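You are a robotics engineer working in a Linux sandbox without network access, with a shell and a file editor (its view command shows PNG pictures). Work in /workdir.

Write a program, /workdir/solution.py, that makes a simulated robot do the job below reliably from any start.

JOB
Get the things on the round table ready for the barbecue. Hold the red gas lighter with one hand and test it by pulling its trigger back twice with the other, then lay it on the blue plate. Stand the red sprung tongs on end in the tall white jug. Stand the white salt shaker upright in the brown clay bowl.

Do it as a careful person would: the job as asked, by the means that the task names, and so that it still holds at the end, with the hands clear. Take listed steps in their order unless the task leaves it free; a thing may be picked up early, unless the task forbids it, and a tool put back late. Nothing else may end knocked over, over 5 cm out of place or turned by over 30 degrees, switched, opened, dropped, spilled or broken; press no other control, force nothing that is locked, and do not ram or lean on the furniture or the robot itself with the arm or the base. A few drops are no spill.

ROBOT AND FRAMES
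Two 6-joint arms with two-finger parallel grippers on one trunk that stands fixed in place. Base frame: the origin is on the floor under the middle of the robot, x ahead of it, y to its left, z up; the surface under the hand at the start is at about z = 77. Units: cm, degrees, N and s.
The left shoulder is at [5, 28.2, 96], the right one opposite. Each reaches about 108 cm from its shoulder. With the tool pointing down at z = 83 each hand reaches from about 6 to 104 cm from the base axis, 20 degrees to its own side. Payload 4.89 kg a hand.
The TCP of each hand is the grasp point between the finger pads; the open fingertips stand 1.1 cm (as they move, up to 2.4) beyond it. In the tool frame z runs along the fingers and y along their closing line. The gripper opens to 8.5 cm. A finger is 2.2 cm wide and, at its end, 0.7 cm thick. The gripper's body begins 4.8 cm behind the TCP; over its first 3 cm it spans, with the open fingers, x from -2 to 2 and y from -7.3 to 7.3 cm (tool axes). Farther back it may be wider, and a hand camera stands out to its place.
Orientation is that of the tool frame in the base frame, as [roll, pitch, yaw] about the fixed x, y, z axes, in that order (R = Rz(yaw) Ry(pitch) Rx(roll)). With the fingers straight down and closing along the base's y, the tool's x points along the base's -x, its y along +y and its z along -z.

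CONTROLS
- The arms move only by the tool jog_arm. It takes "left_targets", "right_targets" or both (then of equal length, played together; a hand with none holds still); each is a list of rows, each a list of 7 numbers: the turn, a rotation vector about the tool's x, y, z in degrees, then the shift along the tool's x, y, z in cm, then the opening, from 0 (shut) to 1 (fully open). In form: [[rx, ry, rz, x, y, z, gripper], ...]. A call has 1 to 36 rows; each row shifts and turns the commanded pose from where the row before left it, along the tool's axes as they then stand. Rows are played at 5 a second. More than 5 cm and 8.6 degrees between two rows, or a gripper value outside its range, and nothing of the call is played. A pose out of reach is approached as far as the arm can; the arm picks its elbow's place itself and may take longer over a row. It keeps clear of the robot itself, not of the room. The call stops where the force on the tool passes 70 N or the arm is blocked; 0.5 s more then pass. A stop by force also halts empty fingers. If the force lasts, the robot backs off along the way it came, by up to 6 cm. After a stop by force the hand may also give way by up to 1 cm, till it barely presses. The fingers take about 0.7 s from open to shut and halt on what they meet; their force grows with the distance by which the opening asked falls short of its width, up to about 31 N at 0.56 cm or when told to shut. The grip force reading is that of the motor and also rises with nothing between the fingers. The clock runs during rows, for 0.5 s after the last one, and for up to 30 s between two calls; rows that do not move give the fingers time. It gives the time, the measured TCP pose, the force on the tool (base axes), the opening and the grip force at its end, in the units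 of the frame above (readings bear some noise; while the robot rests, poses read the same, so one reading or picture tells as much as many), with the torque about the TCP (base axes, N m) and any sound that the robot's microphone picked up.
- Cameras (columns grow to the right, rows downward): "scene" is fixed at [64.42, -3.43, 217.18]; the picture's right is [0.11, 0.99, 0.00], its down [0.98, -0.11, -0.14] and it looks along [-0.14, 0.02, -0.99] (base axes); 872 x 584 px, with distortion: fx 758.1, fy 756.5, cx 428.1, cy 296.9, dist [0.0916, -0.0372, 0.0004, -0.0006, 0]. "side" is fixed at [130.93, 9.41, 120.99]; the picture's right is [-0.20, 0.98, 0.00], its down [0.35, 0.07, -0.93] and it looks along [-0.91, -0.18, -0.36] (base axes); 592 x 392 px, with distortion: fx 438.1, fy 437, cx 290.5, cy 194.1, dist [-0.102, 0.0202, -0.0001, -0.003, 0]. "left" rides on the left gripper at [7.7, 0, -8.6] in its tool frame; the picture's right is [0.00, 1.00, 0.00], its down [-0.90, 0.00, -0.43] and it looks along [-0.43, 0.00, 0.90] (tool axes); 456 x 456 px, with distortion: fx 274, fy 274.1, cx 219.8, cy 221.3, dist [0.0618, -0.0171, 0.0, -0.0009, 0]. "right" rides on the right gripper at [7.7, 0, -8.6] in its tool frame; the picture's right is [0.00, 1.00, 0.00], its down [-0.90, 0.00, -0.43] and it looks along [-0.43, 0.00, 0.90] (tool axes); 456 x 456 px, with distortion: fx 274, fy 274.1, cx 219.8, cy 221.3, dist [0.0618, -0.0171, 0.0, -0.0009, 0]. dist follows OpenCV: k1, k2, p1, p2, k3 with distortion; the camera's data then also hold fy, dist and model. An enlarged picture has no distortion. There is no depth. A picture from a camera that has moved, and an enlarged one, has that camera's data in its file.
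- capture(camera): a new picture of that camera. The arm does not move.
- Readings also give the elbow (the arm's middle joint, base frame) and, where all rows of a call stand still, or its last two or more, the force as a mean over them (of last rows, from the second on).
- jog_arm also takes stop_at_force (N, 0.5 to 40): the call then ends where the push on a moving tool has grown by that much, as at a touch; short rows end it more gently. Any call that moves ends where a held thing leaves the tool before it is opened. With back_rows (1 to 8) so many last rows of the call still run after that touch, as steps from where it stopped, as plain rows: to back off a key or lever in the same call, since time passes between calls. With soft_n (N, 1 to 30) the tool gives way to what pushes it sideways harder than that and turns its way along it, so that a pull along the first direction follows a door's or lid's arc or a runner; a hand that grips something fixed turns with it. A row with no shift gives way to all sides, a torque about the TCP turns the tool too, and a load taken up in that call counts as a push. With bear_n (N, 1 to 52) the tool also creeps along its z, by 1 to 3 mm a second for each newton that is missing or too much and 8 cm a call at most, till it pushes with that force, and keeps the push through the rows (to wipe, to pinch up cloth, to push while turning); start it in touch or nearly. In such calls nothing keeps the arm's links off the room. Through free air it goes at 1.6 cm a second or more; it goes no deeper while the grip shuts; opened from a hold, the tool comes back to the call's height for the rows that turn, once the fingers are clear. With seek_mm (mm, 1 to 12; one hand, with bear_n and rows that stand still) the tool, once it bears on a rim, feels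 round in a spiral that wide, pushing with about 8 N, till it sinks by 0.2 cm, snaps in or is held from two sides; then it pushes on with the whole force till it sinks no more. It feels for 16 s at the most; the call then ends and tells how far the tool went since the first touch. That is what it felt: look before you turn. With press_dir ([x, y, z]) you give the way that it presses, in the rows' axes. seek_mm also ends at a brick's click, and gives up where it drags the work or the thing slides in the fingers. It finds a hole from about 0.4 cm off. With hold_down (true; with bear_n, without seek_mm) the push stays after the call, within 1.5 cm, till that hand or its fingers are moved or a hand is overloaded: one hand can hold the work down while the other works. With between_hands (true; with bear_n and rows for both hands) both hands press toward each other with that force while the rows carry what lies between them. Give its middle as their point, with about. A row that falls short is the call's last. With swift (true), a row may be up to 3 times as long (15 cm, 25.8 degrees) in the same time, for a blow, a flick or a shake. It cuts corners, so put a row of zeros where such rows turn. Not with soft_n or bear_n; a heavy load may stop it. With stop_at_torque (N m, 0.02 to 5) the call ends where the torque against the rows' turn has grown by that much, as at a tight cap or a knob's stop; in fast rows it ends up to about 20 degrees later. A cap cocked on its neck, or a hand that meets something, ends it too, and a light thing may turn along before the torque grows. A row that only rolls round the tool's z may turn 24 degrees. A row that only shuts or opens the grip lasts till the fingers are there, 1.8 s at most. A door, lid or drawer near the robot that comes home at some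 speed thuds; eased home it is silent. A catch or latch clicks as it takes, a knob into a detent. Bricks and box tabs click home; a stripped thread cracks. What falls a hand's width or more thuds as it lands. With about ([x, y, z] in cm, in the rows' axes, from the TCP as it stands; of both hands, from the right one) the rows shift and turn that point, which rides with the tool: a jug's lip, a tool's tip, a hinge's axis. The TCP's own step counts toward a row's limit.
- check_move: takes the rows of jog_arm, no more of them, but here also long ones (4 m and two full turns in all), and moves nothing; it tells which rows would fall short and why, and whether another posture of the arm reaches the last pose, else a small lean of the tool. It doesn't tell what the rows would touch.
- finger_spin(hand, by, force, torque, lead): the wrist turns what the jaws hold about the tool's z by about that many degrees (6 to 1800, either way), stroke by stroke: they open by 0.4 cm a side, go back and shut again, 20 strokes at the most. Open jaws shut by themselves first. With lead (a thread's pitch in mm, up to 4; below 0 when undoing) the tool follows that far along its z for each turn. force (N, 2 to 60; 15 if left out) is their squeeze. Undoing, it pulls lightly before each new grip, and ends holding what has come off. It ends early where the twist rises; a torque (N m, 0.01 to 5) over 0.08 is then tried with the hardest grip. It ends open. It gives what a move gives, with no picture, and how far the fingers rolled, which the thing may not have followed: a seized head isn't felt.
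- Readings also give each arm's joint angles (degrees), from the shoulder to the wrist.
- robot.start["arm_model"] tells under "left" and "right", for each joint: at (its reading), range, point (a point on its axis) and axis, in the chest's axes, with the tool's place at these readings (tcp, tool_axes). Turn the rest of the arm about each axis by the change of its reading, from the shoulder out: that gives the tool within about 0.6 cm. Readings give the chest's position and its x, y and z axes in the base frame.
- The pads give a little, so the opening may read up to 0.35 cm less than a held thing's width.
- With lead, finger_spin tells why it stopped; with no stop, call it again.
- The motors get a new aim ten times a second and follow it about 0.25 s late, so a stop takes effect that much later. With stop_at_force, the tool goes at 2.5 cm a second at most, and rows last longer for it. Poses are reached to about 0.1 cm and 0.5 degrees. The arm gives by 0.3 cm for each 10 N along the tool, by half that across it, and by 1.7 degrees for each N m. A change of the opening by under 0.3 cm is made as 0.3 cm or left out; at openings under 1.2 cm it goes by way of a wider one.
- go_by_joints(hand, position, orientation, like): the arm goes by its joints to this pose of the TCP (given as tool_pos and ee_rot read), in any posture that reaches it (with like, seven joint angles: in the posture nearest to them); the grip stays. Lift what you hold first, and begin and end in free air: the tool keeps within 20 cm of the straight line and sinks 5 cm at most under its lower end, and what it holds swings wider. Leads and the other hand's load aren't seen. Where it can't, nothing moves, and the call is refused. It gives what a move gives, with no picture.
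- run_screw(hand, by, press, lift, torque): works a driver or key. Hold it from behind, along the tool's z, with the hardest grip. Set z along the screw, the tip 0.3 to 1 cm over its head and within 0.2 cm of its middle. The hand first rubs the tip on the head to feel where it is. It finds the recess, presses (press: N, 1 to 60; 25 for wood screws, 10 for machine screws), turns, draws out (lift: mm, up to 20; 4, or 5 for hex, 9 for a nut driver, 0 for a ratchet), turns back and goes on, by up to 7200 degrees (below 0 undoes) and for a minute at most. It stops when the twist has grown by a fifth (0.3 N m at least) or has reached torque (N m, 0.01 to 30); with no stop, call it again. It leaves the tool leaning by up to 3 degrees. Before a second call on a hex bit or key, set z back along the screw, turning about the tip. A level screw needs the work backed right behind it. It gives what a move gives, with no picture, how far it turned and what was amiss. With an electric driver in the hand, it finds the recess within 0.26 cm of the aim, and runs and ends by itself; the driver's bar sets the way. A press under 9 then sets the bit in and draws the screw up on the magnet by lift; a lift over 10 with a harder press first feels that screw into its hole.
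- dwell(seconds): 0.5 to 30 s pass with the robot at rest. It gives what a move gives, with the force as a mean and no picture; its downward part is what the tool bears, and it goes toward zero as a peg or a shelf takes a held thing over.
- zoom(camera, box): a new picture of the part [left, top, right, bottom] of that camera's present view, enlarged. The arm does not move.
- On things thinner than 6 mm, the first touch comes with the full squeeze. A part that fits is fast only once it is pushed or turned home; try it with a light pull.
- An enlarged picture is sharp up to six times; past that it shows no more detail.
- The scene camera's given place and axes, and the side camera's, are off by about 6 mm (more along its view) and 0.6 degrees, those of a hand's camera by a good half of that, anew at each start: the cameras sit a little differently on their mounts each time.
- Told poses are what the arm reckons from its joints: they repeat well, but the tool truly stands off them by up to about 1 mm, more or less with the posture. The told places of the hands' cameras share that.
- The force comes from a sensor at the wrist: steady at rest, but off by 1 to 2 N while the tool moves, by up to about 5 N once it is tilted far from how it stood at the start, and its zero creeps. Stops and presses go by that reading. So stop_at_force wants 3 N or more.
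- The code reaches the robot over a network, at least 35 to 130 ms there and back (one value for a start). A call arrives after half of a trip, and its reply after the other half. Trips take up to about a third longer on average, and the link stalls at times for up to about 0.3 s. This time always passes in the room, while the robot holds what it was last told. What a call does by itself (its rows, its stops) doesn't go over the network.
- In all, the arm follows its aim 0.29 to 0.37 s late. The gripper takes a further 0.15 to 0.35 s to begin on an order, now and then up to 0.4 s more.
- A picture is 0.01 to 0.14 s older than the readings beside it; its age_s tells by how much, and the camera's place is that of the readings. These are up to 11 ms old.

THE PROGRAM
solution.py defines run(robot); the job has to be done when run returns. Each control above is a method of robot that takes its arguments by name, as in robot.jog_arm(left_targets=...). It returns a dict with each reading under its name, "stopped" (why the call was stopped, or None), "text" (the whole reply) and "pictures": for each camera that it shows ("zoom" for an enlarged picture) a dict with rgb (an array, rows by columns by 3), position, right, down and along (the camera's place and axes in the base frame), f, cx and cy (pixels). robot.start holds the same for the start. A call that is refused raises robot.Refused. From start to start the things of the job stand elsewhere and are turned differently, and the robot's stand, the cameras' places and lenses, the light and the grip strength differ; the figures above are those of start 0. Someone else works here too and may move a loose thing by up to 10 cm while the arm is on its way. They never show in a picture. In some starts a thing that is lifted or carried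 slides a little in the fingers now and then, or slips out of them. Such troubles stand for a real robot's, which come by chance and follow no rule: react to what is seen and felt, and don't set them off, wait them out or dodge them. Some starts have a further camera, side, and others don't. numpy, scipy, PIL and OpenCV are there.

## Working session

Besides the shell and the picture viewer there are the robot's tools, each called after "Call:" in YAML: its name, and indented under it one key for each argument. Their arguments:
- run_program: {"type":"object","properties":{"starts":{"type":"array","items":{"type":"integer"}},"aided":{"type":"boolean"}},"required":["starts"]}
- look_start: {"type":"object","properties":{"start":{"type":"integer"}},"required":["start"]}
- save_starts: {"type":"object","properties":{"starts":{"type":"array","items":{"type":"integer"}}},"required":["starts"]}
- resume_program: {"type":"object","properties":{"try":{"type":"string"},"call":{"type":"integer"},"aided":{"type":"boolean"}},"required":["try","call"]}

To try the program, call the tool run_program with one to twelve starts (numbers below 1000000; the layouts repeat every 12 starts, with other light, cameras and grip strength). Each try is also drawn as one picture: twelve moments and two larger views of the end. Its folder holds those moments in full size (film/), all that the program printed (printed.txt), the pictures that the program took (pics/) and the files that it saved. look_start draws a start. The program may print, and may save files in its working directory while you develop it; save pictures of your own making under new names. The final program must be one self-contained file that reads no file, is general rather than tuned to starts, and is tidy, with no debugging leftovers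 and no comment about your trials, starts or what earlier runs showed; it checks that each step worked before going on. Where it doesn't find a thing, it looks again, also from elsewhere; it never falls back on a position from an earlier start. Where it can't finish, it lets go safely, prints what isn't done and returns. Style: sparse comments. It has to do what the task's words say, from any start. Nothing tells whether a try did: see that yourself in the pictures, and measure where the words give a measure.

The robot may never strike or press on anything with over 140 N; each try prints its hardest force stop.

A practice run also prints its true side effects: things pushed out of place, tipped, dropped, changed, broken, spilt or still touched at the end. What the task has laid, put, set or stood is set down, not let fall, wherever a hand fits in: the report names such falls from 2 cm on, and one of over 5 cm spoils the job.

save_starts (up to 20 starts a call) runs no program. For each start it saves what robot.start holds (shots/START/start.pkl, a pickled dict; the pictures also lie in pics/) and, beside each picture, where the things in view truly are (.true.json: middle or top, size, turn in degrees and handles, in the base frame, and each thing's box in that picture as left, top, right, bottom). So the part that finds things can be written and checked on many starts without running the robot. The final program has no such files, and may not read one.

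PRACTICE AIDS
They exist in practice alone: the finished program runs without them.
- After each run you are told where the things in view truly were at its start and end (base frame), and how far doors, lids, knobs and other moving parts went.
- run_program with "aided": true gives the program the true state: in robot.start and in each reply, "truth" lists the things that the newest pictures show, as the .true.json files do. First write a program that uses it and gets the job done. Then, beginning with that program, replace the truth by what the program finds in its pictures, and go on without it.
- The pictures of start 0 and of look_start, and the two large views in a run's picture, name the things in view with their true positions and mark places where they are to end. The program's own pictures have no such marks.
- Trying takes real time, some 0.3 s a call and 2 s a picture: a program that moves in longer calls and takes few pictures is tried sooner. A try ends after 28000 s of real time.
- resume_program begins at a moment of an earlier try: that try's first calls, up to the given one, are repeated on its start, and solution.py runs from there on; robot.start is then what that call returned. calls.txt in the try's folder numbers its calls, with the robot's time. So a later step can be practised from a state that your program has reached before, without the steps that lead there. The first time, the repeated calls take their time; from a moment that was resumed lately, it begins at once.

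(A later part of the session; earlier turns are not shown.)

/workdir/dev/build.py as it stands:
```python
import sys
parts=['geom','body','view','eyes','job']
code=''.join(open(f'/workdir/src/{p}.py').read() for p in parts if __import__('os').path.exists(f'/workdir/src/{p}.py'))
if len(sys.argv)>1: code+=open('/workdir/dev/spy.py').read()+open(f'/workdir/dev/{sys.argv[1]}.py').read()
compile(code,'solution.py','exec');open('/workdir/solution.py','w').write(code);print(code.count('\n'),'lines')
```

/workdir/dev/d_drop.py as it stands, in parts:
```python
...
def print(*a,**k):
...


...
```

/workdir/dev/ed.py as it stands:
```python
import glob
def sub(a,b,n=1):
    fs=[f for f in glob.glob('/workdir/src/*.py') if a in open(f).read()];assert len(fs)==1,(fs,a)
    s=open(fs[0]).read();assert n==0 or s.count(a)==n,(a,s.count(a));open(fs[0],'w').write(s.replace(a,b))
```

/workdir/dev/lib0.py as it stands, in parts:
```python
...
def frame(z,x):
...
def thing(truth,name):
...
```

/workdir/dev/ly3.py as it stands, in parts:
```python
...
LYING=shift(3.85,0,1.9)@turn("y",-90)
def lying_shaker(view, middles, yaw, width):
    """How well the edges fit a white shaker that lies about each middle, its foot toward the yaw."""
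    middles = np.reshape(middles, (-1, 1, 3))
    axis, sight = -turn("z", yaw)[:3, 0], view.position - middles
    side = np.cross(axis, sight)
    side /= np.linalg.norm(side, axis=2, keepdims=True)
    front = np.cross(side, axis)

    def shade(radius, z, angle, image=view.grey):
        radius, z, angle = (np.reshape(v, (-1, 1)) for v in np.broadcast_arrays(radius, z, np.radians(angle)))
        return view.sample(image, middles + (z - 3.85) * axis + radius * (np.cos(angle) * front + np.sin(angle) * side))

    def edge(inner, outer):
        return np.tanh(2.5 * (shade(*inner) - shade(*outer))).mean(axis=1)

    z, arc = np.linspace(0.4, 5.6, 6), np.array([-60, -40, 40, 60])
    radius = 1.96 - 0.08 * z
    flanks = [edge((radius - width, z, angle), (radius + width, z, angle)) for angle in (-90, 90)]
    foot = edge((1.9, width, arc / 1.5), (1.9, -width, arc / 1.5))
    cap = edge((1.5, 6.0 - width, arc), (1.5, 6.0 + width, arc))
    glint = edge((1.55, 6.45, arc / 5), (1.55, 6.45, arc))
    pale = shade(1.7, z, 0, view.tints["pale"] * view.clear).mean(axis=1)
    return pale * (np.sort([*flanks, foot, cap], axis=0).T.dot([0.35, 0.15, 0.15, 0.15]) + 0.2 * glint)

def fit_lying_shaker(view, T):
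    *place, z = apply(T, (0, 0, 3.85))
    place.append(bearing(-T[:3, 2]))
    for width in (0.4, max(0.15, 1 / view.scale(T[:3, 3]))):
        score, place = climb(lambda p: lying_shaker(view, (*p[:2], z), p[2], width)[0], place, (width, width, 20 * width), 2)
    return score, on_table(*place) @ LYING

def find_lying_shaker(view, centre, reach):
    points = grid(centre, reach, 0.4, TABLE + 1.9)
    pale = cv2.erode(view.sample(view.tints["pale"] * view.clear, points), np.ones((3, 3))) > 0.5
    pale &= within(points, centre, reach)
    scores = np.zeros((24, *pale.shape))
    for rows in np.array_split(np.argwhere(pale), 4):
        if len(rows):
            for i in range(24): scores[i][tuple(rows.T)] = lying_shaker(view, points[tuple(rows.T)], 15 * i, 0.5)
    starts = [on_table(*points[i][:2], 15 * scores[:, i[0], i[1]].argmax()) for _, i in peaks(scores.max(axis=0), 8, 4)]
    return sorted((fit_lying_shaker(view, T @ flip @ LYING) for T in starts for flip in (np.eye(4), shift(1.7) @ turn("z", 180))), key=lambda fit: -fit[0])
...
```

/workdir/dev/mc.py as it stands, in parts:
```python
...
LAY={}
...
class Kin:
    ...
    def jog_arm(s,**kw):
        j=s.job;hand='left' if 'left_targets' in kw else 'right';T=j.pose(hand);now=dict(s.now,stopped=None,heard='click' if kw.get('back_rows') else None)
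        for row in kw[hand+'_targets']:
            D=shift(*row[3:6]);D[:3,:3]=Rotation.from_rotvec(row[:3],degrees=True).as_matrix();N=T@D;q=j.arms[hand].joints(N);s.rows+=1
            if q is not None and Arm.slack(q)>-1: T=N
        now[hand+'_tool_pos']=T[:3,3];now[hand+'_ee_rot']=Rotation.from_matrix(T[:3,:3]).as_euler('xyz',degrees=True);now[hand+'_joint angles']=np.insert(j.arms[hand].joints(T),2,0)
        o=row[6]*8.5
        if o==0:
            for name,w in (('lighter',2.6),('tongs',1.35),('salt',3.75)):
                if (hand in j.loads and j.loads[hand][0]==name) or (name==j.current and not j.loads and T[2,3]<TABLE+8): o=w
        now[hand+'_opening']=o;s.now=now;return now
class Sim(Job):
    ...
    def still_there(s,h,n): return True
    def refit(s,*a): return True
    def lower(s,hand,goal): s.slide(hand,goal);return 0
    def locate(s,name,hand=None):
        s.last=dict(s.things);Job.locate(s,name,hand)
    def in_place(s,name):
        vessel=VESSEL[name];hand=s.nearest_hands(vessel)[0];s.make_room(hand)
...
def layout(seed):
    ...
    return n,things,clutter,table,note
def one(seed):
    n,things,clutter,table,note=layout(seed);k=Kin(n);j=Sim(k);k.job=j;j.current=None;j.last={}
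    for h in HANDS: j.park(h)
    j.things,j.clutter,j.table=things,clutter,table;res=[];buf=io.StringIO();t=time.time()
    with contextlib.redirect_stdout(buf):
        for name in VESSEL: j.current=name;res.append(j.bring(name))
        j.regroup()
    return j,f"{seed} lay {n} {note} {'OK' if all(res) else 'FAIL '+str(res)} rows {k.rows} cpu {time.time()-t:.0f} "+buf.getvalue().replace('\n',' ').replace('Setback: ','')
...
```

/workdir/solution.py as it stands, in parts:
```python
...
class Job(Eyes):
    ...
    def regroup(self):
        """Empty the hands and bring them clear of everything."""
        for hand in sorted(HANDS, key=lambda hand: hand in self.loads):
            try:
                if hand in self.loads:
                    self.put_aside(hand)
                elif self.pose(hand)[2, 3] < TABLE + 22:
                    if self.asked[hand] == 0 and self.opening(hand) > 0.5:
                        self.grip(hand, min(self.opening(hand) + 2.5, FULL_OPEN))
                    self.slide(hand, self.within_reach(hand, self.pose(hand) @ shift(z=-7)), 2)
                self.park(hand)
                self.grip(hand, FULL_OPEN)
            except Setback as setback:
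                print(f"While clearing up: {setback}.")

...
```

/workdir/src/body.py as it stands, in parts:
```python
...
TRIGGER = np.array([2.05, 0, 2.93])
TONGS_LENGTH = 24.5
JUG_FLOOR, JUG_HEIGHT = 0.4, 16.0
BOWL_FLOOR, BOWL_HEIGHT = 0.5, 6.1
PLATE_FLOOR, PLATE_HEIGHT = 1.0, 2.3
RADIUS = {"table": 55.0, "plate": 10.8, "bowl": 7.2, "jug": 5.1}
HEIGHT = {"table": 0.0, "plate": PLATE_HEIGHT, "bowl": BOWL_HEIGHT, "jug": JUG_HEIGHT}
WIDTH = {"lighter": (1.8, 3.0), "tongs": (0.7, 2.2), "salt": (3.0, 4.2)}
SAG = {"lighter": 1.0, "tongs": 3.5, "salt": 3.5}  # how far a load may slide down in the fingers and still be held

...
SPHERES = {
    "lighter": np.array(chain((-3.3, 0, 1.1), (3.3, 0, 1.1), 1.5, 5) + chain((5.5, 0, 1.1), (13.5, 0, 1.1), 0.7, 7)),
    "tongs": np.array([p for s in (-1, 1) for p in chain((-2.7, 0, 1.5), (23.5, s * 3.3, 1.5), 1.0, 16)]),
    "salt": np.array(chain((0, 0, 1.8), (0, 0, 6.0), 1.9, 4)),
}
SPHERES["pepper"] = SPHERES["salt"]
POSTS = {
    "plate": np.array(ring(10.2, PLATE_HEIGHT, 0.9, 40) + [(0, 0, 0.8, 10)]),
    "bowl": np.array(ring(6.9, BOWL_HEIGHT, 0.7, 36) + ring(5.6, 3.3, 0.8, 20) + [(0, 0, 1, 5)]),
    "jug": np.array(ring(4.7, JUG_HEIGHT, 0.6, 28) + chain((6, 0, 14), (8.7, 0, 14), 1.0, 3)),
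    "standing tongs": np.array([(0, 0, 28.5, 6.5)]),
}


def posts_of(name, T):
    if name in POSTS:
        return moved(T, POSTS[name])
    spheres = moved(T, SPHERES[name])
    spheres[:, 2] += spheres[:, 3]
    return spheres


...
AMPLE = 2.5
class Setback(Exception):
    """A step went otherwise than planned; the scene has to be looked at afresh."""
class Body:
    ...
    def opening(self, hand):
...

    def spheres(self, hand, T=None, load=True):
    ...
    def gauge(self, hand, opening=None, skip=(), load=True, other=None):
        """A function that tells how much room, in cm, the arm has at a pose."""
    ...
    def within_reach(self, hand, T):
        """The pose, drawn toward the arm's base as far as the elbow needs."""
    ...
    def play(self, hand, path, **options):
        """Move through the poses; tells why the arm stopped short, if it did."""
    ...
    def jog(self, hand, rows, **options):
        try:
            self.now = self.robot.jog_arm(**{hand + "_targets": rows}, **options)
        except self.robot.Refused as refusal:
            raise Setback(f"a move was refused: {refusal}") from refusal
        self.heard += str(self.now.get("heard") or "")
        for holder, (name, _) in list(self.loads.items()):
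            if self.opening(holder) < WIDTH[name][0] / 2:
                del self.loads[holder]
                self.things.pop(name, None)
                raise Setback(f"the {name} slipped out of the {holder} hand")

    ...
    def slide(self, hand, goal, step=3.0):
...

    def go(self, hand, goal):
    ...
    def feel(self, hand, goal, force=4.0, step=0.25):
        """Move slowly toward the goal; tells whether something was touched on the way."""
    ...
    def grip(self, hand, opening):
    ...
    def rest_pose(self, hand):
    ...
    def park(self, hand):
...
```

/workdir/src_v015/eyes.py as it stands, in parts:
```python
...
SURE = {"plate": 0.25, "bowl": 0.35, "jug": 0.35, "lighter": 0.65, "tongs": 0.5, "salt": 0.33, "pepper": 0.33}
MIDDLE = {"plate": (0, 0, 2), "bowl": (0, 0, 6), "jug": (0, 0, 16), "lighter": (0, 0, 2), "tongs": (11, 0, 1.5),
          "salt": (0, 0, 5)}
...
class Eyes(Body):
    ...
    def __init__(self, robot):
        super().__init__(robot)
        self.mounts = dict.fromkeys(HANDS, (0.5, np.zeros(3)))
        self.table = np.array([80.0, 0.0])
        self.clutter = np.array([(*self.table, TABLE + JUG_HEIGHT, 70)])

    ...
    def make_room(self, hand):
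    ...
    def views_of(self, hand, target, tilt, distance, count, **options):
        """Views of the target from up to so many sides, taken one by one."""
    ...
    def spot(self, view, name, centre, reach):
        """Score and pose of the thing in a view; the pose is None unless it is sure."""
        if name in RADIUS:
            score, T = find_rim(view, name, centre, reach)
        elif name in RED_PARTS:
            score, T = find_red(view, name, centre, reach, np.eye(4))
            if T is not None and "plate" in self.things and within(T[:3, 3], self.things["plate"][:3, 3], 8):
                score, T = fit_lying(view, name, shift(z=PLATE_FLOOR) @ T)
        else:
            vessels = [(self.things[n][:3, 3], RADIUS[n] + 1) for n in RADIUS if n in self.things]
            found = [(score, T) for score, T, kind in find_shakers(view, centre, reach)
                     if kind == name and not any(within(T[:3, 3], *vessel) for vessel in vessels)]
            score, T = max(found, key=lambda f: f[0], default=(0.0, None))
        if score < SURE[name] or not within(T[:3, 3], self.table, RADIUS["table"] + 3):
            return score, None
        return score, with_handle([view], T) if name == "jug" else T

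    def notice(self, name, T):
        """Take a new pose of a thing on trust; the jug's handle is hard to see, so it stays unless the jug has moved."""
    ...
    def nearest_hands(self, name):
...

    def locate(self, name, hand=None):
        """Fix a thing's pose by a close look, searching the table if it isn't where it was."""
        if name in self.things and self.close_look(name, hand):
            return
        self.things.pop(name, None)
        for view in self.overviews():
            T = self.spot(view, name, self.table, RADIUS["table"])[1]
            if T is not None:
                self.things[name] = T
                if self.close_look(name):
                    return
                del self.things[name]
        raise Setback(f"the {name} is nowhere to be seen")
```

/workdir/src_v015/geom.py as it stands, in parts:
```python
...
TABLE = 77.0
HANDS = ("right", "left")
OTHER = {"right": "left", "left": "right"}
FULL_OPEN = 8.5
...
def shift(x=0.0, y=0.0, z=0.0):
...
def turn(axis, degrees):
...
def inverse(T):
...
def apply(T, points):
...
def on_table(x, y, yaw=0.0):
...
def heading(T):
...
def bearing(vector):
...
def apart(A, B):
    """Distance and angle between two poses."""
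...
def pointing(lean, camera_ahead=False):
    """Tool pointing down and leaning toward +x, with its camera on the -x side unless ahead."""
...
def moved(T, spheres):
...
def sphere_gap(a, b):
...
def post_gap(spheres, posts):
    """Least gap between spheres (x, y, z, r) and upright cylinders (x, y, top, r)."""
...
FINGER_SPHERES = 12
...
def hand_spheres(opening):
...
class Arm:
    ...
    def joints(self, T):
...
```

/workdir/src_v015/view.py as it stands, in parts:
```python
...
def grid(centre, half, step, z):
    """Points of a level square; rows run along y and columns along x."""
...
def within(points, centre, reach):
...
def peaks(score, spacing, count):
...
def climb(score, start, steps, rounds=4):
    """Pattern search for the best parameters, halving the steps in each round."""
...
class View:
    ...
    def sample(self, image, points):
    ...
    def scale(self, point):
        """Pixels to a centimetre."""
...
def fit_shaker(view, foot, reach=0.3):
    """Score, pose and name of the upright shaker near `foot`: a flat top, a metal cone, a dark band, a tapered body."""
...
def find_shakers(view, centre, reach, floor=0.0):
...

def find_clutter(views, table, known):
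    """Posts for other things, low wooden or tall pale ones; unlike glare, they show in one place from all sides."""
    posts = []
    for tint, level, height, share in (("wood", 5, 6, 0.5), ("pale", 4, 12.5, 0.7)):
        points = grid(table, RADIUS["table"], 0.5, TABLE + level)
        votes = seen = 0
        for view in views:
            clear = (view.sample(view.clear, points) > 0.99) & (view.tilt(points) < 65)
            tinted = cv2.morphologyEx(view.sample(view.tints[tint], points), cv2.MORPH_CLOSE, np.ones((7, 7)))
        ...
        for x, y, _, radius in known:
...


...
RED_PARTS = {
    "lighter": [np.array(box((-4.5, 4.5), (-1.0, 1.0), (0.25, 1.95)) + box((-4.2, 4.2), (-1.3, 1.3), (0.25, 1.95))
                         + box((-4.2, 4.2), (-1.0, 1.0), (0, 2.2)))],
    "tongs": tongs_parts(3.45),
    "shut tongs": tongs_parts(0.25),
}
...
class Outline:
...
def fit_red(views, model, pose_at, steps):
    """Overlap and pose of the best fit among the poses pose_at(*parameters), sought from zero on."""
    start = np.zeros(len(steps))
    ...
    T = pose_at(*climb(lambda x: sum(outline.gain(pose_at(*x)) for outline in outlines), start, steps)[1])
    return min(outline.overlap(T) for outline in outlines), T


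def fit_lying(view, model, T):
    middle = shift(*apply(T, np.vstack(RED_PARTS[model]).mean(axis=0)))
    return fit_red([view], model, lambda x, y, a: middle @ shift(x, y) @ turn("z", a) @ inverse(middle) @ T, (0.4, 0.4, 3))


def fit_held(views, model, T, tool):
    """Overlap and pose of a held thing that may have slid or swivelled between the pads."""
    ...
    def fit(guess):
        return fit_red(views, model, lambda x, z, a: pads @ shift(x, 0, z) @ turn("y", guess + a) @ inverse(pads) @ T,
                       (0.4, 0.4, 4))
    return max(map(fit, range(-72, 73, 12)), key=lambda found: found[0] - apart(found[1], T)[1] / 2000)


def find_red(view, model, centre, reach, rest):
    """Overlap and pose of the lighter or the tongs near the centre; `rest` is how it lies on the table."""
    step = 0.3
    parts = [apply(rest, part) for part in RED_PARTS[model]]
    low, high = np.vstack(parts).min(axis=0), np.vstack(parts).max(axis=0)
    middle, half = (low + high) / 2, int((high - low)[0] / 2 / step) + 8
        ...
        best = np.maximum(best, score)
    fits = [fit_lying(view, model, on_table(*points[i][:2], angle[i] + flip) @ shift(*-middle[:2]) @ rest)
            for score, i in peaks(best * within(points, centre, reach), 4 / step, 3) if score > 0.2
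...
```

```bash
cd /workdir && python3 - <<'E'
exec(open('dev/ed.py').read())
# ---- things
sub('''WIDTH = {"lighter": (1.8, 3.0), "tongs": (0.7, 2.2), "salt": (3.0, 4.2)}
''','''SIZE = {"lighter": (9.0, 2.6, 2.2), "tongs": (27.0, 1.4, 3.0), "salt": (3.7, 3.7, 7.7)}
''')
sub('''SPHERES["pepper"] = SPHERES["salt"]
''','''SPHERES["pepper"] = SPHERES["salt"]
# The ways in which a thing can come to rest on a level surface, the usual one first.
LYING = shift(3.85, 0, 1.9) @ turn("y", -90)
RESTS = {
    "lighter": [shift(z=z) @ turn("y", pitch) @ turn("x", roll) @ shift(z=-1.1)
                for z, pitch, roll in ((1.1, 0, 0), (1.3, 0, 90), (1.3, 0, -90), (1.7, -7, 180))],
    "tongs": [np.eye(4)],
    "salt": [np.eye(4), LYING],
}
''')
sub('''def posts_of(name, T):''','''def toppled(T):
    return T[2, 2] < 0.5


def width_in(name, grasp):
    return np.linalg.norm(grasp[:3, 1] * SIZE[name])


def posts_of(name, T):''')
sub('''        for holder, (name, _) in list(self.loads.items()):
            if self.opening(holder) < WIDTH[name][0] / 2:''','''        for holder, (name, grasp) in list(self.loads.items()):
            if self.opening(holder) < width_in(name, grasp) / 3:''')
# ---- view
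sub('''def find_clutter(''','''def lying_shaker(view, middles, yaw, width):
    """How well the edges fit a white shaker that lies about each of the middles, its foot toward the yaw."""
    middles, axis = np.reshape(middles, (-1, 1, 3)), -turn("z", yaw)[:3, 0]
    side = np.cross(axis, view.position - middles)
    side /= np.linalg.norm(side, axis=2, keepdims=True)
    front = np.cross(side, axis)

    def shade(radius, z, angle, image=view.grey):
        radius, z, a = (np.reshape(v, (-1, 1)) for v in np.broadcast_arrays(radius, z, np.radians(angle)))
        return view.sample(image, middles + (z - 3.85) * axis + radius * (np.cos(a) * front + np.sin(a) * side))

    def edge(inner, outer):
        return np.tanh(2.5 * (shade(*inner) - shade(*outer))).mean(axis=1)

    z, arc = np.linspace(0.4, 5.6, 6), np.array([-60, -40, 40, 60])
    flanks = [edge((1.96 - 0.08 * z - width, z, a), (1.96 - 0.08 * z + width, z, a)) for a in (-90, 90)]
    foot = edge((1.9, width, arc / 1.5), (1.9, -width, arc / 1.5))
    cap = edge((1.5, 6 - width, arc), (1.5, 6 + width, arc))
    glint = edge((1.55, 6.45, arc / 5), (1.55, 6.45, arc))
    pale = (shade(1.7, z, 0, view.tints["pale"]) * shade(1.7, z, 0, view.clear)).mean(axis=1)
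    return pale * ((0.35, 0.15, 0.15, 0.15) @ np.sort([*flanks, foot, cap], axis=0) + 0.2 * glint)


def fit_lying_shaker(view, T):
    x, y, z = apply(T, (0, 0, 3.85))
    place = x, y, bearing(-T[:3, 2])
    for w in (0.4, max(0.15, 1 / view.scale(T[:3, 3]))):
        score, place = climb(lambda p: lying_shaker(view, (*p[:2], z), p[2], w)[0], place, (w, w, 20 * w), 2)
    return score, on_table(*place) @ LYING


def find_lying_shaker(view, centre, reach):
    points, yaws = grid(centre, reach, 0.4, TABLE + 1.9), range(0, 360, 15)
    pale = cv2.erode(view.sample(view.tints["pale"] * view.clear, points), np.ones((3, 3))) * within(points, centre, reach)
    scores = np.zeros((*pale.shape, len(yaws)))
    for row in np.flatnonzero(pale.max(axis=1) > 0.5):
        columns = pale[row] > 0.5
        scores[row, columns] = np.transpose([lying_shaker(view, points[row, columns], yaw, 0.5) for yaw in yaws])
    starts = [on_table(*points[i][:2], yaws[scores[i].argmax()]) for _, i in peaks(scores.max(axis=2), 8, 4)]
    return max((fit_lying_shaker(view, T @ end @ LYING) for T in starts for end in (np.eye(4), shift(1.7) @ turn("z", 180))),
               key=lambda fit: fit[0])


def find_clutter(''')
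sub('''    """Overlap and pose of the best fit among the poses pose_at(*parameters), sought from zero on."""''',
    '''    """Overlaps and pose of the best fit among the poses pose_at(*parameters), sought from zero on."""''')
sub('''    return min(outline.overlap(T) for outline in outlines), T


def fit_lying(view, model, T):
    middle = shift(*apply(T, np.vstack(RED_PARTS[model]).mean(axis=0)))
    return fit_red([view], model, lambda x, y, a: middle @ shift(x, y) @ turn("z", a) @ inverse(middle) @ T, (0.4, 0.4, 3))
''','''    return [outline.overlap(T) for outline in outlines], T


def fit_lying(views, model, T, propped=False):
    """Mean overlap and pose of a thing that lies near T; a propped one may also be raised and tilted."""
    middle = shift(*apply(T, np.vstack(RED_PARTS[model]).mean(axis=0)))

    def pose_at(x, y, yaw, z=0, pitch=0, roll=0):
        return middle @ shift(x, y, z) @ turn("z", yaw) @ turn("y", pitch) @ turn("x", roll) @ inverse(middle) @ T
    overlaps, fitted = fit_red(views, model, pose_at, (0.4, 0.4, 3) + propped * (0.4, 3, 3))
    return np.mean(overlaps), fitted


def wand_edges(view, T):
    """How clearly two straight edges run where the lighter's wand should be."""
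    axis = apply(T, np.linspace((5.5, 0, 1.1), (13, 0, 1.1), 16))
    side = np.cross(T[:3, 0], view.position - axis[0])
    inner, outer = axis + np.reshape([-0.3, 0.3, -0.8, 0.8], (2, 2, 1, 1)) * side / np.linalg.norm(side)
    return sum(abs(np.tanh(4 * (view.sample(image, inner) - view.sample(image, outer))).mean(axis=1)).mean()
               for image in (view.grey, view.red))


def fit_fallen(views, model, T):
    """The pose of a red thing that may lie on any of its faces, either way round, and partly on something else."""
    fits = []
    for yaw, rest, propped in itertools.product((0, 180)[:1 + (model == "lighter")], RESTS[model], (False, True)):
        score, fitted = fit_lying(views, model, T @ turn("z", yaw) @ rest, propped)
        if model == "lighter":
            score += 0.1 * np.mean([wand_edges(view, fitted) for view in views])
        fits.append((score - 0.025 * propped - 0.025 * toppled(rest), fitted))
    return max(fits, key=lambda fit: fit[0])[1]
''')
sub('''        return fit_red(views, model, lambda x, z, a: pads @ shift(x, 0, z) @ turn("y", guess + a) @ inverse(pads) @ T,
                       (0.4, 0.4, 4))
''','''        overlaps, fitted = fit_red(
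            views, model, lambda x, z, a: pads @ shift(x, 0, z) @ turn("y", guess + a) @ inverse(pads) @ T, (0.4, 0.4, 4))
        return min(overlaps), fitted
''')
sub('''def find_red(view, model, centre, reach, rest):
    """Overlap and pose of the lighter or the tongs near the centre; `rest` is how it lies on the table."""
    step = 0.3
    parts = [apply(rest, part) for part in RED_PARTS[model]]
''','''def find_red(view, model, centre, reach):
    """Overlap and pose of the lighter or the tongs, lying near the centre."""
    step, parts = 0.3, RED_PARTS[model]
''')
sub('''fits = [fit_lying(view, model, on_table(*points[i][:2], angle[i] + flip) @ shift(*-middle[:2]) @ rest)''',
    '''fits = [fit_lying([view], model, on_table(*points[i][:2], angle[i] + flip) @ shift(*-middle[:2]))''')
# ---- eyes
sub('''        self.table = np.array([80.0, 0.0])
''','''        self.handled = set()
        self.table = np.array([80.0, 0.0])
''')
sub('''            score, T = find_red(view, name, centre, reach, np.eye(4))
''','''            score, T = find_red(view, name, centre, reach)
''')
sub('''                score, T = fit_lying(view, name, shift(z=PLATE_FLOOR) @ T)
''','''                score, T = fit_lying([view], name, shift(z=PLATE_FLOOR) @ T)
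''')
sub('''            vessels = [(self.things[n][:3, 3], RADIUS[n] + 1) for n in RADIUS if n in self.things]
''','''            vessels = [(self.things[n][:3, 3], RADIUS[n] + 1) for n in RADIUS
                       if n in self.things and not (n == "bowl" and name in self.handled)]
''')
sub('''            score, T = max(found, key=lambda f: f[0], default=(0.0, None))
''','''            score, T = max(found, key=lambda f: f[0], default=(0.0, None))
            if score < SURE[name] and name in self.handled:
                score, T = find_lying_shaker(view, centre, reach)
                score *= score > SURE_LYING
''')
sub('''MIDDLE = {"plate"''','''SURE_LYING = 0.74
MIDDLE = {"plate"''')
sub('''    def locate(self, name, hand=None):
''','''    def inspect(self, name):
        """Find out, from above and from both sides, how a red thing has come to lie."""
        hand, T, views = self.nearest_hands(name)[0], self.things[name], []
        self.make_room(hand)
        for tilt, side in ((10, 0), (48, 90), (48, -90)):
            bearings = [(heading(T) + side + off, abs(off) / 60) for off in (0, -25, 25, -50, 50)] if side else None
            views += self.views_of(hand, apply(T, MIDDLE[name]), tilt, 32, 1, bearings=bearings, skip=[name])
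        if views:
            self.things[name] = fit_fallen(views, name, T)

    def locate(self, name, hand=None):
''')
E
cat > src/job.py <<'E'


# ---------------------------------------------------------------- the job

def low_grasp(x, lean, camera_ahead=False):
    """Fingertips just over the table, on either side of a lying thing."""
    return shift(x, 0, 0.3 + 1.1 * np.sin(np.radians(lean))) @ pointing(lean, camera_ahead) @ shift(z=-2.4)


def stances(*leans):
    """Leans with the camera's side; in a low lean it has to be on top."""
    return [(lean, ahead) for lean in leans for ahead in (False, True) if ahead or lean <= 30]


# Costs and tool poses in the thing's frame. The lighter is held beside its trigger, where a pull can't swivel it;
# when it lies on its side, behind the trigger.
GRASPS = {
    "lighter": [(abs(lean - 30) / 40, inverse(rest) @ low_grasp(-2.0 if rest[2, 1] ** 2 > 0.5 else min(lean / 25, 1.2), lean))
                for rest in RESTS["lighter"] for lean in (0, 10, 20, 30, 40)],
    "tongs": [(abs(lean - 25) / 40 + (7.8 - x) / 2, low_grasp(x, lean, ahead))
              for x in (7.8, 4.5) for lean in (5, 15, 25, 35, 45) for ahead in (False, True)],
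    "salt": [(lean / 60 + (z - 4.2) / 3, shift(z=z) @ pointing(lean, ahead) @ shift(z=-0.8))
             for z in (4.2, 5.2) for lean, ahead in stances(0, 15, 30, 40, 47, 54, 62)],
    "lying salt": [(lean / 200 + (yaw % 180) / 90, inverse(LYING) @ turn("z", yaw) @ low_grasp(0.3, lean, ahead))
                   for yaw in (0, 90, 180, 270) for lean, ahead in stances(0, 15, 30, 40, 50, 60)],
}
VESSEL = {"lighter": "plate", "tongs": "jug", "salt": "bowl"}
SEATS = {"lighter": [shift(-4.5, 0, PLATE_FLOOR) @ rest for rest in RESTS["lighter"]],
         "tongs": [shift(1.1, 0, JUG_FLOOR + 0.3) @ turn("y", 82) @ shift(-TONGS_LENGTH, 0, -1.5)],
         "salt": [shift(z=BOWL_FLOOR)]}
RISE = {"lighter": 4.5, "tongs": 22, "salt": 11}
CARRY = {"lighter": 7, "tongs": 38, "salt": 12}
PULLS, ATTEMPTS = 2, 8


def opening_for(name, grasp):
    return min(width_in(name, grasp) + (4.8 if name == "tongs" else 2.8), FULL_OPEN)


def least_room(room, poses, enough=-np.inf):
    least = AMPLE
    for T in poses:
        least = min(least, room(T))
        if least <= enough:
            break
    return least


def poke_for(grasp):
    """The steepest tool pose, in the lighter's frame, with shut fingertips on the trigger and clear of the holder."""
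    holder = moved(grasp, hand_spheres(2.6))
    for lean in range(15, 55, 5):
        poke = shift(*TRIGGER + (0.2, 0, 0)) @ pointing(-lean, True) @ shift(-1.1, 0, -2.4)
        if sphere_gap(moved(shift(z=-0.5) @ poke, hand_spheres(0))[FINGER_SPHERES:], holder) > 1.5:
            return poke
    raise Setback("the holding hand covers the trigger")


def over(poke):
    return shift(z=9) @ poke @ shift(z=-3)


class Job(Eyes):
    def __init__(self, robot):
        super().__init__(robot)
        self.tried = []
        self.failed_tests = 0

    def pulls(self):
        return self.heard.count("click")

    def resting(self, hand):
        return self.spheres(hand, self.rest_pose(hand))

    def held(self, hand):
        return self.pose(hand) @ inverse(self.loads[hand][1])

    # choosing

    def seats_in_vessel(self, name):
        return [(0, on_table(*self.things[VESSEL[name]][:2, 3], yaw) @ seat)
                for seat in SEATS[name] for yaw in range(0, 360, 10)]

    def seats_on_table(self, name):
        """Free places, those in reach of both hands first."""
        posts, seats = np.vstack([self.posts([name]), self.clutter]), []
        for x, y, yaw, rest in itertools.product(range(32, 90, 7), range(-49, 50, 7), range(0, 360, 30), RESTS[name]):
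            seat = on_table(x, y, yaw) @ shift(-MIDDLE[name][0]) @ rest
            shape = moved(seat, SPHERES[name])
            if within(shape, self.table, RADIUS["table"] - 5).all() and post_gap(shape, posts) > 4:
                seats.append((np.hypot(x - 55, y) / 30 + 2 * toppled(rest), seat))
        return sorted(seats, key=lambda seat: seat[0])

    def best_seat(self, hand, name, grasp, seats, start):
        """Merit, room and pose of the seat that is best reached with this grasp from the tool pose `start`."""
        arm = self.arms[hand]
        room = self.gauge(hand, opening_for(name, grasp), skip=[name], load=False, other=self.resting(OTHER[hand]))
        here, best = arm.joints(start), (-np.inf, -np.inf, None)
        for cost, seat in seats:
            T = seat @ grasp
            q = arm.joints(T) if T[2, 2] < 0.5 else None
            if q is not None:
                travel = abs(q - (q if here is None else here))
                cost += travel[3:].sum() / 300 + 3 * (travel[5] > 180)
                if AMPLE - cost > best[0]:
                    least = least_room(room, (T, shift(z=RISE[name]) @ T, T @ shift(z=-7)), max(best[0] + cost, 0))
                    if least > 0 and least - cost > best[0]:
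                        best = least - cost, least, seat
        return best

    def plan(self, name):
        """The hand and grasp with most room, both where the thing is and where it goes."""
        pose, best, seats = self.things[name], (-np.inf, None, None), self.seats_in_vessel(name)
        kind = "lying salt" if name == "salt" and toppled(pose) else name
        for hand, (cost, grasp) in itertools.product(HANDS, GRASPS[kind]):
            room = self.gauge(hand, opening_for(name, grasp), skip=[name], other=self.resting(OTHER[hand]))

            def rated(grasp):
                T = pose @ grasp
                least = least_room(room, (T @ shift(z=-back) for back in (0, 4.5, 9)), 0)
                stretch = np.linalg.norm((T @ shift(z=-10))[:2, 3] - self.arms[hand].base[:2])
                repeats = sum(by == hand and np.less(apart(T, old), (2, 25)).all() for by, old in self.tried)
                return least - stretch / 200 - 0.6 * repeats if least > 0 else -np.inf

            if kind == "salt":
                grasp = max((turn("z", yaw) @ grasp for yaw in range(0, 360, 10)), key=rated)
            merit = rated(grasp)
            if 0.8 * merit + 0.2 * AMPLE - cost > best[0]:
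                there = max(self.best_seat(hand, name, grasp, seats, pose @ grasp)[0], -6)
                merit = 0.8 * min(merit, there) + 0.2 * max(merit, there) - cost
                if merit > best[0]:
                    best = merit, hand, grasp
        if best[1] is None:
            raise Setback(f"neither hand can get at the {name}")
        return best[1:]

    def station(self, hand):
        """Where to hold the lighter so that the other hand reaches its trigger."""
        arm, grasp, room = self.arms[hand], self.loads[hand][1], self.gauge(hand)
        poke, here, best = poke_for(grasp), self.pose(hand), (-np.inf, None)
        for roll, yaw, x, y, z in itertools.product((0, 45, -45, 90, -90), (0, -25, 25, -60, 60, -100, 100, -140, 140),
                                                    (42, 52, 62), (0, -10, 10, -20, 20), (84, 88, 94, 102)):
            T = shift(x, y, z) @ turn("z", 90 * arm.mirror[1] + yaw) @ turn("x", roll)
            cost = (z - 84) / 15 + abs(yaw) / 100 + bool(roll) + np.linalg.norm((T - here)[:2, 3]) / 60
            least = least_room(room, [T @ grasp]) if AMPLE - cost > best[0] else 0
            if least > 0 and least - cost > best[0]:
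                holder = np.vstack(arm.spheres(arm.joints(T @ grasp)))
                least = min(least, least_room(self.gauge(OTHER[hand], other=holder), (T @ poke, T @ over(poke))))
                if least > 0 and least - cost > best[0]:
                    best = least - cost, T @ grasp
        if best[1] is None:
            raise Setback("there is no room to test the lighter")
        return best[1]

    # checking

    def still_there(self, hand, name):
        """Refine a thing's pose from right before it; false if it has gone."""
        view, T = self.view(hand), self.things[name]
        if name != "salt":
            (score, seen), sure = fit_lying([view], name, T), SURE[name]
        elif toppled(T):
            (score, seen), sure = fit_lying_shaker(view, T), 0.5
        else:
            (score, seen), sure = fit_shaker(view, T[:3, 3], 0.9)[:2], 0.72
        if score < sure or np.less((1.2, 8), apart(seen, T)).any():
            return False
        self.things[name] = seen
        return True

    def refit(self, hand, views, model):
        """Find out how the load now sits in the fingers; false if the views don't show it."""
        overlap, T = fit_held(views, model, self.held(hand), self.pose(hand))
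        if overlap > 0.45:
            self.loads[hand] = self.loads[hand][0], inverse(T) @ self.pose(hand)
        return overlap > 0.45

    def vessel_stays(self, view, vessel):
        """Whether the vessel is where it was, or None if the view doesn't show it."""
        T = self.spot(view, vessel, self.things[vessel][:3, 3], 13)[1]
        if T is None:
            return None
        stays = bool(apart(T, self.things[vessel])[0] < 1.5)
        if not stays:
            self.notice(vessel, T)
        return stays

    def lined_up(self, hand, seat):
        """Check from the side, with the free hand, that the load will come down on its seat."""
        name, grasp = self.loads[hand]
        vessel, watcher = VESSEL[name], OTHER[hand]
        target = apply(self.things[vessel], MIDDLE[vessel]) + (0, 0, 8 * (name == "tongs"))
        sides = [(bearing(self.pose(hand)[:3, 1]) + off + flip, abs(off) / 60)
                 for flip in (0, 180) for off in (0, -20, 20, -40, 40, *(() if name == "tongs" else (-70, 70)))]
        sweep = [self.spheres(hand, T) for T in (None, seat @ grasp, seat @ grasp @ shift(z=-7))]
        for view in self.views_of(watcher, target, 50 if name == "tongs" else 35, 45, 3,
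                                  bearings=sides, skip=[vessel], other=np.vstack(sweep)):
            stays = self.vessel_stays(view, vessel)
            if stays is not None and (name != "tongs" or self.refit(hand, [view], "shut tongs")):
                return stays and apart(inverse(self.loads[hand][1]) @ shift(TONGS_LENGTH),
                                       inverse(grasp) @ shift(TONGS_LENGTH))[0] < 1.5
        before = self.things[vessel]
        self.locate(vessel, watcher)
        return apart(before, self.things[vessel])[0] < 1.5

    def in_place(self, name):
        vessel = VESSEL[name]
        hand = self.nearest_hands(vessel)[0]
        self.make_room(hand)
        target = apply(self.things[vessel], MIDDLE[vessel])
        for view in self.views_of(hand, target, 25, 38, 3, skip=[name, vessel, "standing tongs"]):
            if self.vessel_stays(view, vessel) is None:
                continue
            middle = self.things[vessel][:3, 3]
            if name == "lighter":
                overlap, seen = fit_lying([view], name, self.things[name])
                done = overlap > SURE[name] and within(apply(seen, (4.5, 0, 1.1)), middle, 3.5)
            elif name == "tongs":
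                mouth = grid(middle, 4, 0.2, TABLE + JUG_HEIGHT)
                done = (view.sample(view.red, mouth)[within(mouth, middle, 4.2)] > 1).mean() > 0.04
            else:
                done = any(score > SURE[name] for score, _, _ in find_shakers(view, middle, 3, BOWL_FLOOR))
            if done:
                return True
        return False

    # acting

    def lift(self, hand, height):
        T = self.pose(hand)
        if T[2, 3] < TABLE + height:
            self.slide(hand, self.within_reach(hand, shift(z=TABLE + height - T[2, 3]) @ T), 1.5)

    def pick(self, name):
        self.locate(name, self.plan(name)[0] if name in self.things and name not in self.handled else None)
        if name == "tongs":
            self.things.pop("standing tongs", None)
        if name in self.handled and name in RED_PARTS:
            self.inspect(name)
        hand, grasp = self.plan(name)
        self.tried.append((hand, self.things[name] @ grasp))
        self.make_room(hand)
        self.grip(hand, opening_for(name, grasp))
        for move, back in ((self.go, 9), (self.slide, 4.5)):
            move(hand, self.things[name] @ grasp @ shift(z=-back))
            if not self.still_there(hand, name):
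                raise Setback(f"lost sight of the {name} on the way there")
        goal = self.things[name] @ grasp
        self.handled.add(name)
        self.slide(hand, goal @ shift(z=-4))
        self.feel(hand, goal, 5, 0.4)
        if apart(self.pose(hand), goal)[0] > 0.7:
            raise Setback(f"the fingers met something on their way to the {name}")
        self.grip(hand, 0)
        if abs(self.opening(hand) - width_in(name, grasp)) > 0.7:
            raise Setback(f"the fingers missed the {name}")
        self.loads[hand] = name, inverse(self.things[name]) @ self.pose(hand)
        self.lift(hand, CARRY[name])
        return hand

    def test(self, hand):
        poker = OTHER[hand]
        self.go(hand, self.station(hand))
        self.grip(poker, 0)
        for _ in range(PULLS + 2):
            self.go(poker, self.held(hand) @ over(poke_for(self.loads[hand][1])))
            if self.pulls() >= PULLS:
                break
            if not self.refit(hand, [self.view(poker), self.view(hand)], "lighter"):
                raise Setback("the lighter can't be made out in the hand")
            lighter, poke = self.held(hand), poke_for(self.loads[hand][1])
            self.slide(poker, lighter @ shift(z=1.2) @ poke, 2)
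            stroke = [lighter @ shift(z=z) @ poke for z in (*np.linspace(1.1, -1.5, 27), -1.5)]
            self.play(poker, stroke, stop_at_force=5.5, back_rows=1)
            self.slide(poker, lighter @ over(poke), 2)
        if self.pulls() < PULLS:
            self.failed_tests += 1
            raise Setback("the trigger doesn't click")
        self.refit(hand, [self.view(poker), self.view(hand)], "lighter")
        self.park(poker)
        self.grip(poker, FULL_OPEN)

    def lower(self, hand, goal):
        """Let the load down till it bears, as a second push confirms; tells how far over the goal that was."""
        if self.pose(hand)[2, 3] > goal[2, 3] + 2:
            self.feel(hand, shift(z=2) @ goal, 4, 0.5)
        for _ in range(4):
            before = self.pose(hand)[2, 3]
            if not self.feel(hand, shift(z=-2.5) @ goal, 3.5, 0.15) or before - self.pose(hand)[2, 3] < 0.4:
                break
        return self.pose(hand)[2, 3] - goal[2, 3]

    def release(self, hand, seat):
        name, grasp = self.loads.pop(hand)
        self.things[name] = seat
        self.grip(hand, opening_for(name, grasp))
        self.slide(hand, self.pose(hand) @ shift(z=-7), 1.5)
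        self.lift(hand, self.pose(hand)[2, 3] - TABLE + 6)
        self.grip(hand, FULL_OPEN)

    def place(self, hand):
        name = self.loads[hand][0]
        for _ in range(6):
            seat = self.best_seat(hand, *self.loads[hand], self.seats_in_vessel(name), self.pose(hand))[2]
            if seat is None:
                raise Setback(f"the {hand} hand can't reach the {VESSEL[name]} with this grasp")
            hover = shift(z=RISE[name]) @ seat @ self.loads[hand][1]
            if apart(hover, self.pose(hand))[0] > 8:
                self.make_room(hand)
            self.go(hand, hover)
            if not self.lined_up(hand, seat):
                continue
            goal = seat @ self.loads[hand][1]
            self.slide(hand, shift(z=RISE[name]) @ goal)
            seated = -2 < self.lower(hand, goal) < SAG[name] + 1.5
            if seated and self.vessel_stays(self.view(OTHER[hand]), VESSEL[name]) is not False:
                self.release(hand, seat)
                return
            self.slide(hand, shift(z=RISE[name]) @ goal, 1.5)
        raise Setback(f"the {name} won't go into place")

    def put_aside(self, hand):
        name, grasp = self.loads[hand]
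        self.lift(hand, CARRY[name])
        if name != "salt":
            grasp = min((usual for _, usual in GRASPS[name]), key=lambda usual: apart(usual, grasp)[1])
        seat = self.best_seat(hand, name, grasp, self.seats_on_table(name), self.pose(hand))[2]
        if seat is None:
            raise Setback(f"there is no free place for the {name}")
        self.make_room(hand)
        self.go(hand, self.within_reach(hand, shift(z=RISE[name]) @ seat @ grasp))
        self.lower(hand, seat @ grasp)
        self.release(hand, seat)

    def set_down(self, hand):
        """The last resort: straight down, onto whatever is there."""
        self.lower(hand, shift(z=TABLE + 3 - self.pose(hand)[2, 3]) @ self.pose(hand))
        self.release(hand, self.held(hand))

    def regroup(self, last=False):
        """Empty the hands and bring them clear of everything."""
        for hand in sorted(HANDS, key=lambda hand: hand in self.loads):
            try:
                if hand in self.loads:
                    (self.set_down if last else self.put_aside)(hand)
                elif self.pose(hand)[2, 3] < TABLE + 22 or self.asked[hand] == 0:
                    if self.asked[hand] == 0 and self.opening(hand) > 0.5:
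                        self.grip(hand, min(self.opening(hand) + 2.5, FULL_OPEN))
                    self.slide(hand, self.within_reach(hand, self.pose(hand) @ shift(z=-7)), 2)
                self.park(hand)
                self.grip(hand, FULL_OPEN)
            except Setback as setback:
                print(f"While clearing up: {setback}.")

    def persist(self, step, *arguments):
        """Try a step afresh, with empty hands, till it works; false if it never does."""
        for _ in range(ATTEMPTS):
            try:
                if not self.loads:
                    step(*arguments)
                    return True
            except Setback as setback:
                print(f"Setback: {setback}.")
            self.regroup()
        return False

    def clear_ahead(self):
        """Fetch the salt nearer now if the tongs, once they stand in the jug, would bar the way to it."""
        if {"salt", "bowl", "jug"} <= set(self.things):
            known = self.things
            self.things = {**known, "standing tongs": known["jug"]}
            try:
                self.plan("salt")
                return
            except Setback:
                print("The tongs would bar the way to the salt.")
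            finally:
                self.things = known
            self.put_aside(self.pick("salt"))

    def tongs_stand(self):
        self.things.pop("tongs", None)
        self.things["standing tongs"] = self.things["jug"]
        return self.in_place("tongs")

    def bring(self, name):
        self.locate(VESSEL[name])
        if name == "tongs" and name in self.handled and name not in self.things and self.tongs_stand():
            return
        hand = self.pick(name)
        if name == "lighter" and self.pulls() < PULLS and self.failed_tests < ATTEMPTS / 2:
            self.test(hand)
        self.place(hand)
        if not (self.tongs_stand() if name == "tongs" else self.in_place(name)):
            raise Setback(f"the {name} isn't seen in place")


def run(robot):
    job, undone = Job(robot), []
    job.persist(job.survey)
    for name in VESSEL:
        if name == "tongs":
            job.persist(job.clear_ahead)
        if not job.persist(job.bring, name):
            undone.append(f"putting the {name} in place")
    if job.pulls() < PULLS:
        undone.insert(0, "testing the lighter")
    job.regroup(last=True)
    print("Not done: " + ", ".join(undone) + "." if undone else "All done.")
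E
python3 dev/build.py d_job
```

```text
1491 lines
```

```bash
cd /workdir && python3 - <<'E'
exec(open('dev/ed.py').read())
sub("TABLE + 22 or self.asked[hand] == 0:","TABLE + 22:")
sub('''            raise Setback(f"there is no free place for the {name}")
        self.make_room(hand)
''','''            raise Setback(f"there is no free place for the {name}")
''')
sub("q = arm.joints(T) if T[2, 2] < 0.5 else None","q = arm.joints(T)")
sub("        self.failed_tests = 0\n","        self.tests = 0\n")
sub("            self.failed_tests += 1\n","")
sub('''self.pulls() < PULLS and self.failed_tests < ATTEMPTS / 2:
''','''self.pulls() < PULLS and self.tests < ATTEMPTS - 3:
            self.tests += 1
''')
s=open('dev/mc.py').read()
a=s.index("        if o==0:");b=s.index("        now[hand+'_opening']")
s=s[:a]+'''        if o==0:
            if hand in j.loads: o=width_in(*j.loads[hand])
            elif not j.loads and T[2,3]<TABLE+8 and j.current in j.things: o=width_in(j.current,inverse(j.things[j.current])@T)
'''+s[b:]
s=s.replace("    def refit(s,*a): return True\n","    def refit(s,*a): return True\n    def inspect(s,n): pass\n    def pick(s,n): s.current=n;return Job.pick(s,n)\n    def put_aside(s,h): Job.put_aside(s,h);print('(aside)')\n")
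a=s.index("def one(seed):")
s=s[:a]+'''def clear(name,T,things,clutter,table,need):
    me=posts_of(name,T);oth=np.vstack([clutter]+[posts_of(k,P) for k,P in things.items() if k!=name])
    gap=(np.hypot(me[:,None,0]-oth[:,0],me[:,None,1]-oth[:,1])-me[:,None,3]-oth[:,3]).min()
    return gap>need and not any(within(me,things[k][:3,3],RADIUS[k]).any() for k in('plate','bowl','jug') if k!=name) and within(me,table,55).all()
def tumbled(seed,name):
    rng=np.random.default_rng(seed);n=seed%12;things,clutter,table=LAY[n];things={k:T.copy() for k,T in things.items()}
    while True:
        p=things[name][:2,3]+rng.normal(0,7 if name=='salt' else 4,2)-(2*(name=='salt'),0);k=rng.integers(1,len(RESTS[name]))
        T=on_table(*p,rng.uniform(0,360) if name=='salt' else heading(things[name])+rng.normal(0,30))@RESTS[name][k]
        if clear(name,T,things,clutter,table,-1.0): break
    things[name]=T;return n,things,clutter,table,[int(k),p.round().tolist(),round(min(np.hypot(p[0]-6,p[1]-y) for y in(42,-42)))]
def one(seed,mode=None):
    n,things,clutter,table,note=layout(seed) if mode is None else tumbled(seed,mode);k=Kin(n);j=Sim(k);k.job=j;j.current=None;j.last={}
    for h in HANDS: j.park(h)
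    j.things,j.clutter,j.table=things,clutter,table;res=[];buf=io.StringIO();t=time.time()
    if mode=='salt': things.pop('tongs');things['standing tongs']=things['jug'];things['lighter']=things['plate']@SEATS['lighter'][0]
    with contextlib.redirect_stdout(buf):
        for name in VESSEL if mode is None else [mode]:
            if name=='tongs': j.persist(j.clear_ahead)
            res.append(j.persist(j.bring,name) and (name!='lighter' or j.pulls()==2))
        j.regroup()
    return j,f"{seed} lay {n} {note} {'OK' if all(res) else 'FAIL '+str(res)} rows {k.rows} cpu {time.time()-t:.0f} "+buf.getvalue().replace('\\n',' ').replace('Setback: ','')
if __name__=='__main__':
    for seed in range(int(sys.argv[1]),int(sys.argv[2])):
        try: print(one(seed,*sys.argv[3:])[1],flush=True)
        except Exception as e:
            import traceback;print(seed,'CRASH',traceback.format_exc()[-600:],flush=True)
'''
open('dev/mc.py','w').write(s)
E
(python3 dev/mc.py 0 48 lighter > /tmp/mc1.txt 2>&1 &) ; python3 dev/mc.py 0 72 salt > /tmp/mc2.txt 2>&1; sleep 5; wc -l /tmp/mc1.txt /tmp/mc2.txt; grep -c OK /tmp/mc1.txt /tmp/mc2.txt; grep -c "OK.*aside" /tmp/mc2.txt; grep -hv " OK " /tmp/mc1.txt /tmp/mc2.txt | cut -c1-130
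```

```text
   48 /tmp/mc1.txt
   72 /tmp/mc2.txt
  120 total
/tmp/mc1.txt:47
/tmp/mc2.txt:39
25
14 lay 2 [1, [52.0, -17.0], 53] FAIL [False] rows 146 cpu 1 neither hand can get at the lighter. neither hand can get at the light
3 lay 3 [1, [114.0, 39.0], 108] FAIL [False] rows 240 cpu 2 neither hand can get at the salt. neither hand can get at the salt. ne
6 lay 6 [1, [108.0, 16.0], 106] FAIL [False] rows 242 cpu 1 neither hand can get at the salt. neither hand can get at the salt. ne
8 lay 8 [1, [91.0, -14.0], 89] FAIL [False] rows 875 cpu 20 the right hand can't reach the bowl with this grasp. (aside) the left 
9 lay 9 [1, [106.0, 12.0], 104] FAIL [False] rows 403 cpu 2 neither hand can get at the salt. neither hand can get at the salt. ne
17 lay 5 [1, [79.0, 8.0], 80] FAIL [False] rows 710 cpu 19 the right hand can't reach the bowl with this grasp. (aside) the right 
19 lay 7 [1, [99.0, -4.0], 100] FAIL [False] rows 226 cpu 2 neither hand can get at the salt. neither hand can get at the salt. ne
20 lay 8 [1, [101.0, 4.0], 102] FAIL [False] rows 242 cpu 2 neither hand can get at the salt. neither hand can get at the salt. ne
21 lay 9 [1, [107.0, 8.0], 107] FAIL [False] rows 403 cpu 2 neither hand can get at the salt. neither hand can get at the salt. ne
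24 lay 0 [1, [89.0, -12.0], 88] FAIL [False] rows 877 cpu 22 the right hand can't reach the bowl with this grasp. (aside) the righ
26 lay 2 [1, [94.0, 4.0], 96] FAIL [False] rows 778 cpu 13 the right hand can't reach the bowl with this grasp. (aside) the right 
27 lay 3 [1, [108.0, 63.0], 104] FAIL [False] rows 240 cpu 1 neither hand can get at the salt. neither hand can get at the salt. n
30 lay 6 [1, [115.0, 20.0], 112] FAIL [False] rows 242 cpu 2 neither hand can get at the salt. neither hand can get at the salt. n
31 lay 7 [1, [99.0, -10.0], 98] FAIL [False] rows 728 cpu 20 the right hand can't reach the bowl with this grasp. (aside) the righ
32 lay 8 [1, [110.0, 0.0], 112] FAIL [False] rows 242 cpu 2 neither hand can get at the salt. neither hand can get at the salt. ne
33 lay 9 [1, [104.0, 0.0], 107] FAIL [False] rows 403 cpu 2 neither hand can get at the salt. neither hand can get at the salt. ne
38 lay 2 [1, [105.0, 7.0], 105] FAIL [False] rows 258 cpu 2 neither hand can get at the salt. neither hand can get at the salt. ne
39 lay 3 [1, [100.0, 59.0], 95] FAIL [False] rows 240 cpu 2 neither hand can get at the salt. neither hand can get at the salt. ne
40 lay 4 [1, [89.0, -57.0], 85] FAIL [False] rows 887 cpu 13 the right hand can't reach the bowl with this grasp. (aside) the righ
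42 lay 6 [1, [107.0, 7.0], 106] FAIL [False] rows 242 cpu 2 neither hand can get at the salt. neither hand can get at the salt. ne
44 lay 8 [1, [113.0, -4.0], 114] FAIL [False] rows 242 cpu 1 neither hand can get at the salt. neither hand can get at the salt. n
45 lay 9 [1, [107.0, 3.0], 109] FAIL [False] rows 403 cpu 2 neither hand can get at the salt. neither hand can get at the salt. ne
48 lay 0 [1, [77.0, -5.0], 81] FAIL [False] rows 900 cpu 22 the right hand can't reach the bowl with this grasp. (aside) the right
50 lay 2 [1, [98.0, 3.0], 100] FAIL [False] rows 777 cpu 15 the right hand can't reach the bowl with this grasp. (aside) the right
51 lay 3 [1, [108.0, 55.0], 103] FAIL [False] rows 240 cpu 2 neither hand can get at the salt. neither hand can get at the salt. n
52 lay 4 [1, [91.0, -48.0], 86] FAIL [False] rows 818 cpu 17 the right hand can't reach the bowl with this grasp. (aside) the righ
53 lay 5 [1, [65.0, -2.0], 71] FAIL [False] rows 743 cpu 22 the right hand can't reach the bowl with this grasp. (aside) the right
57 lay 9 [1, [104.0, 8.0], 104] FAIL [False] rows 403 cpu 2 neither hand can get at the salt. neither hand can get at the salt. ne
63 lay 3 [1, [99.0, 66.0], 96] FAIL [False] rows 240 cpu 2 neither hand can get at the salt. neither hand can get at the salt. nei
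66 lay 6 [1, [108.0, 11.0], 107] FAIL [False] rows 242 cpu 2 neither hand can get at the salt. neither hand can get at the salt. n
67 lay 7 [1, [98.0, -11.0], 97] FAIL [False] rows 730 cpu 15 the right hand can't reach the bowl with this grasp. (aside) the righ
68 lay 8 [1, [116.0, 1.0], 118] FAIL [False] rows 242 cpu 2 neither hand can get at the salt. neither hand can get at the salt. ne
69 lay 9 [1, [107.0, 7.0], 107] FAIL [False] rows 403 cpu 2 neither hand can get at the salt. neither hand can get at the salt. ne
70 lay 10 [1, [106.0, -48.0], 101] FAIL [False] rows 241 cpu 2 neither hand can get at the salt. neither hand can get at the salt.
```

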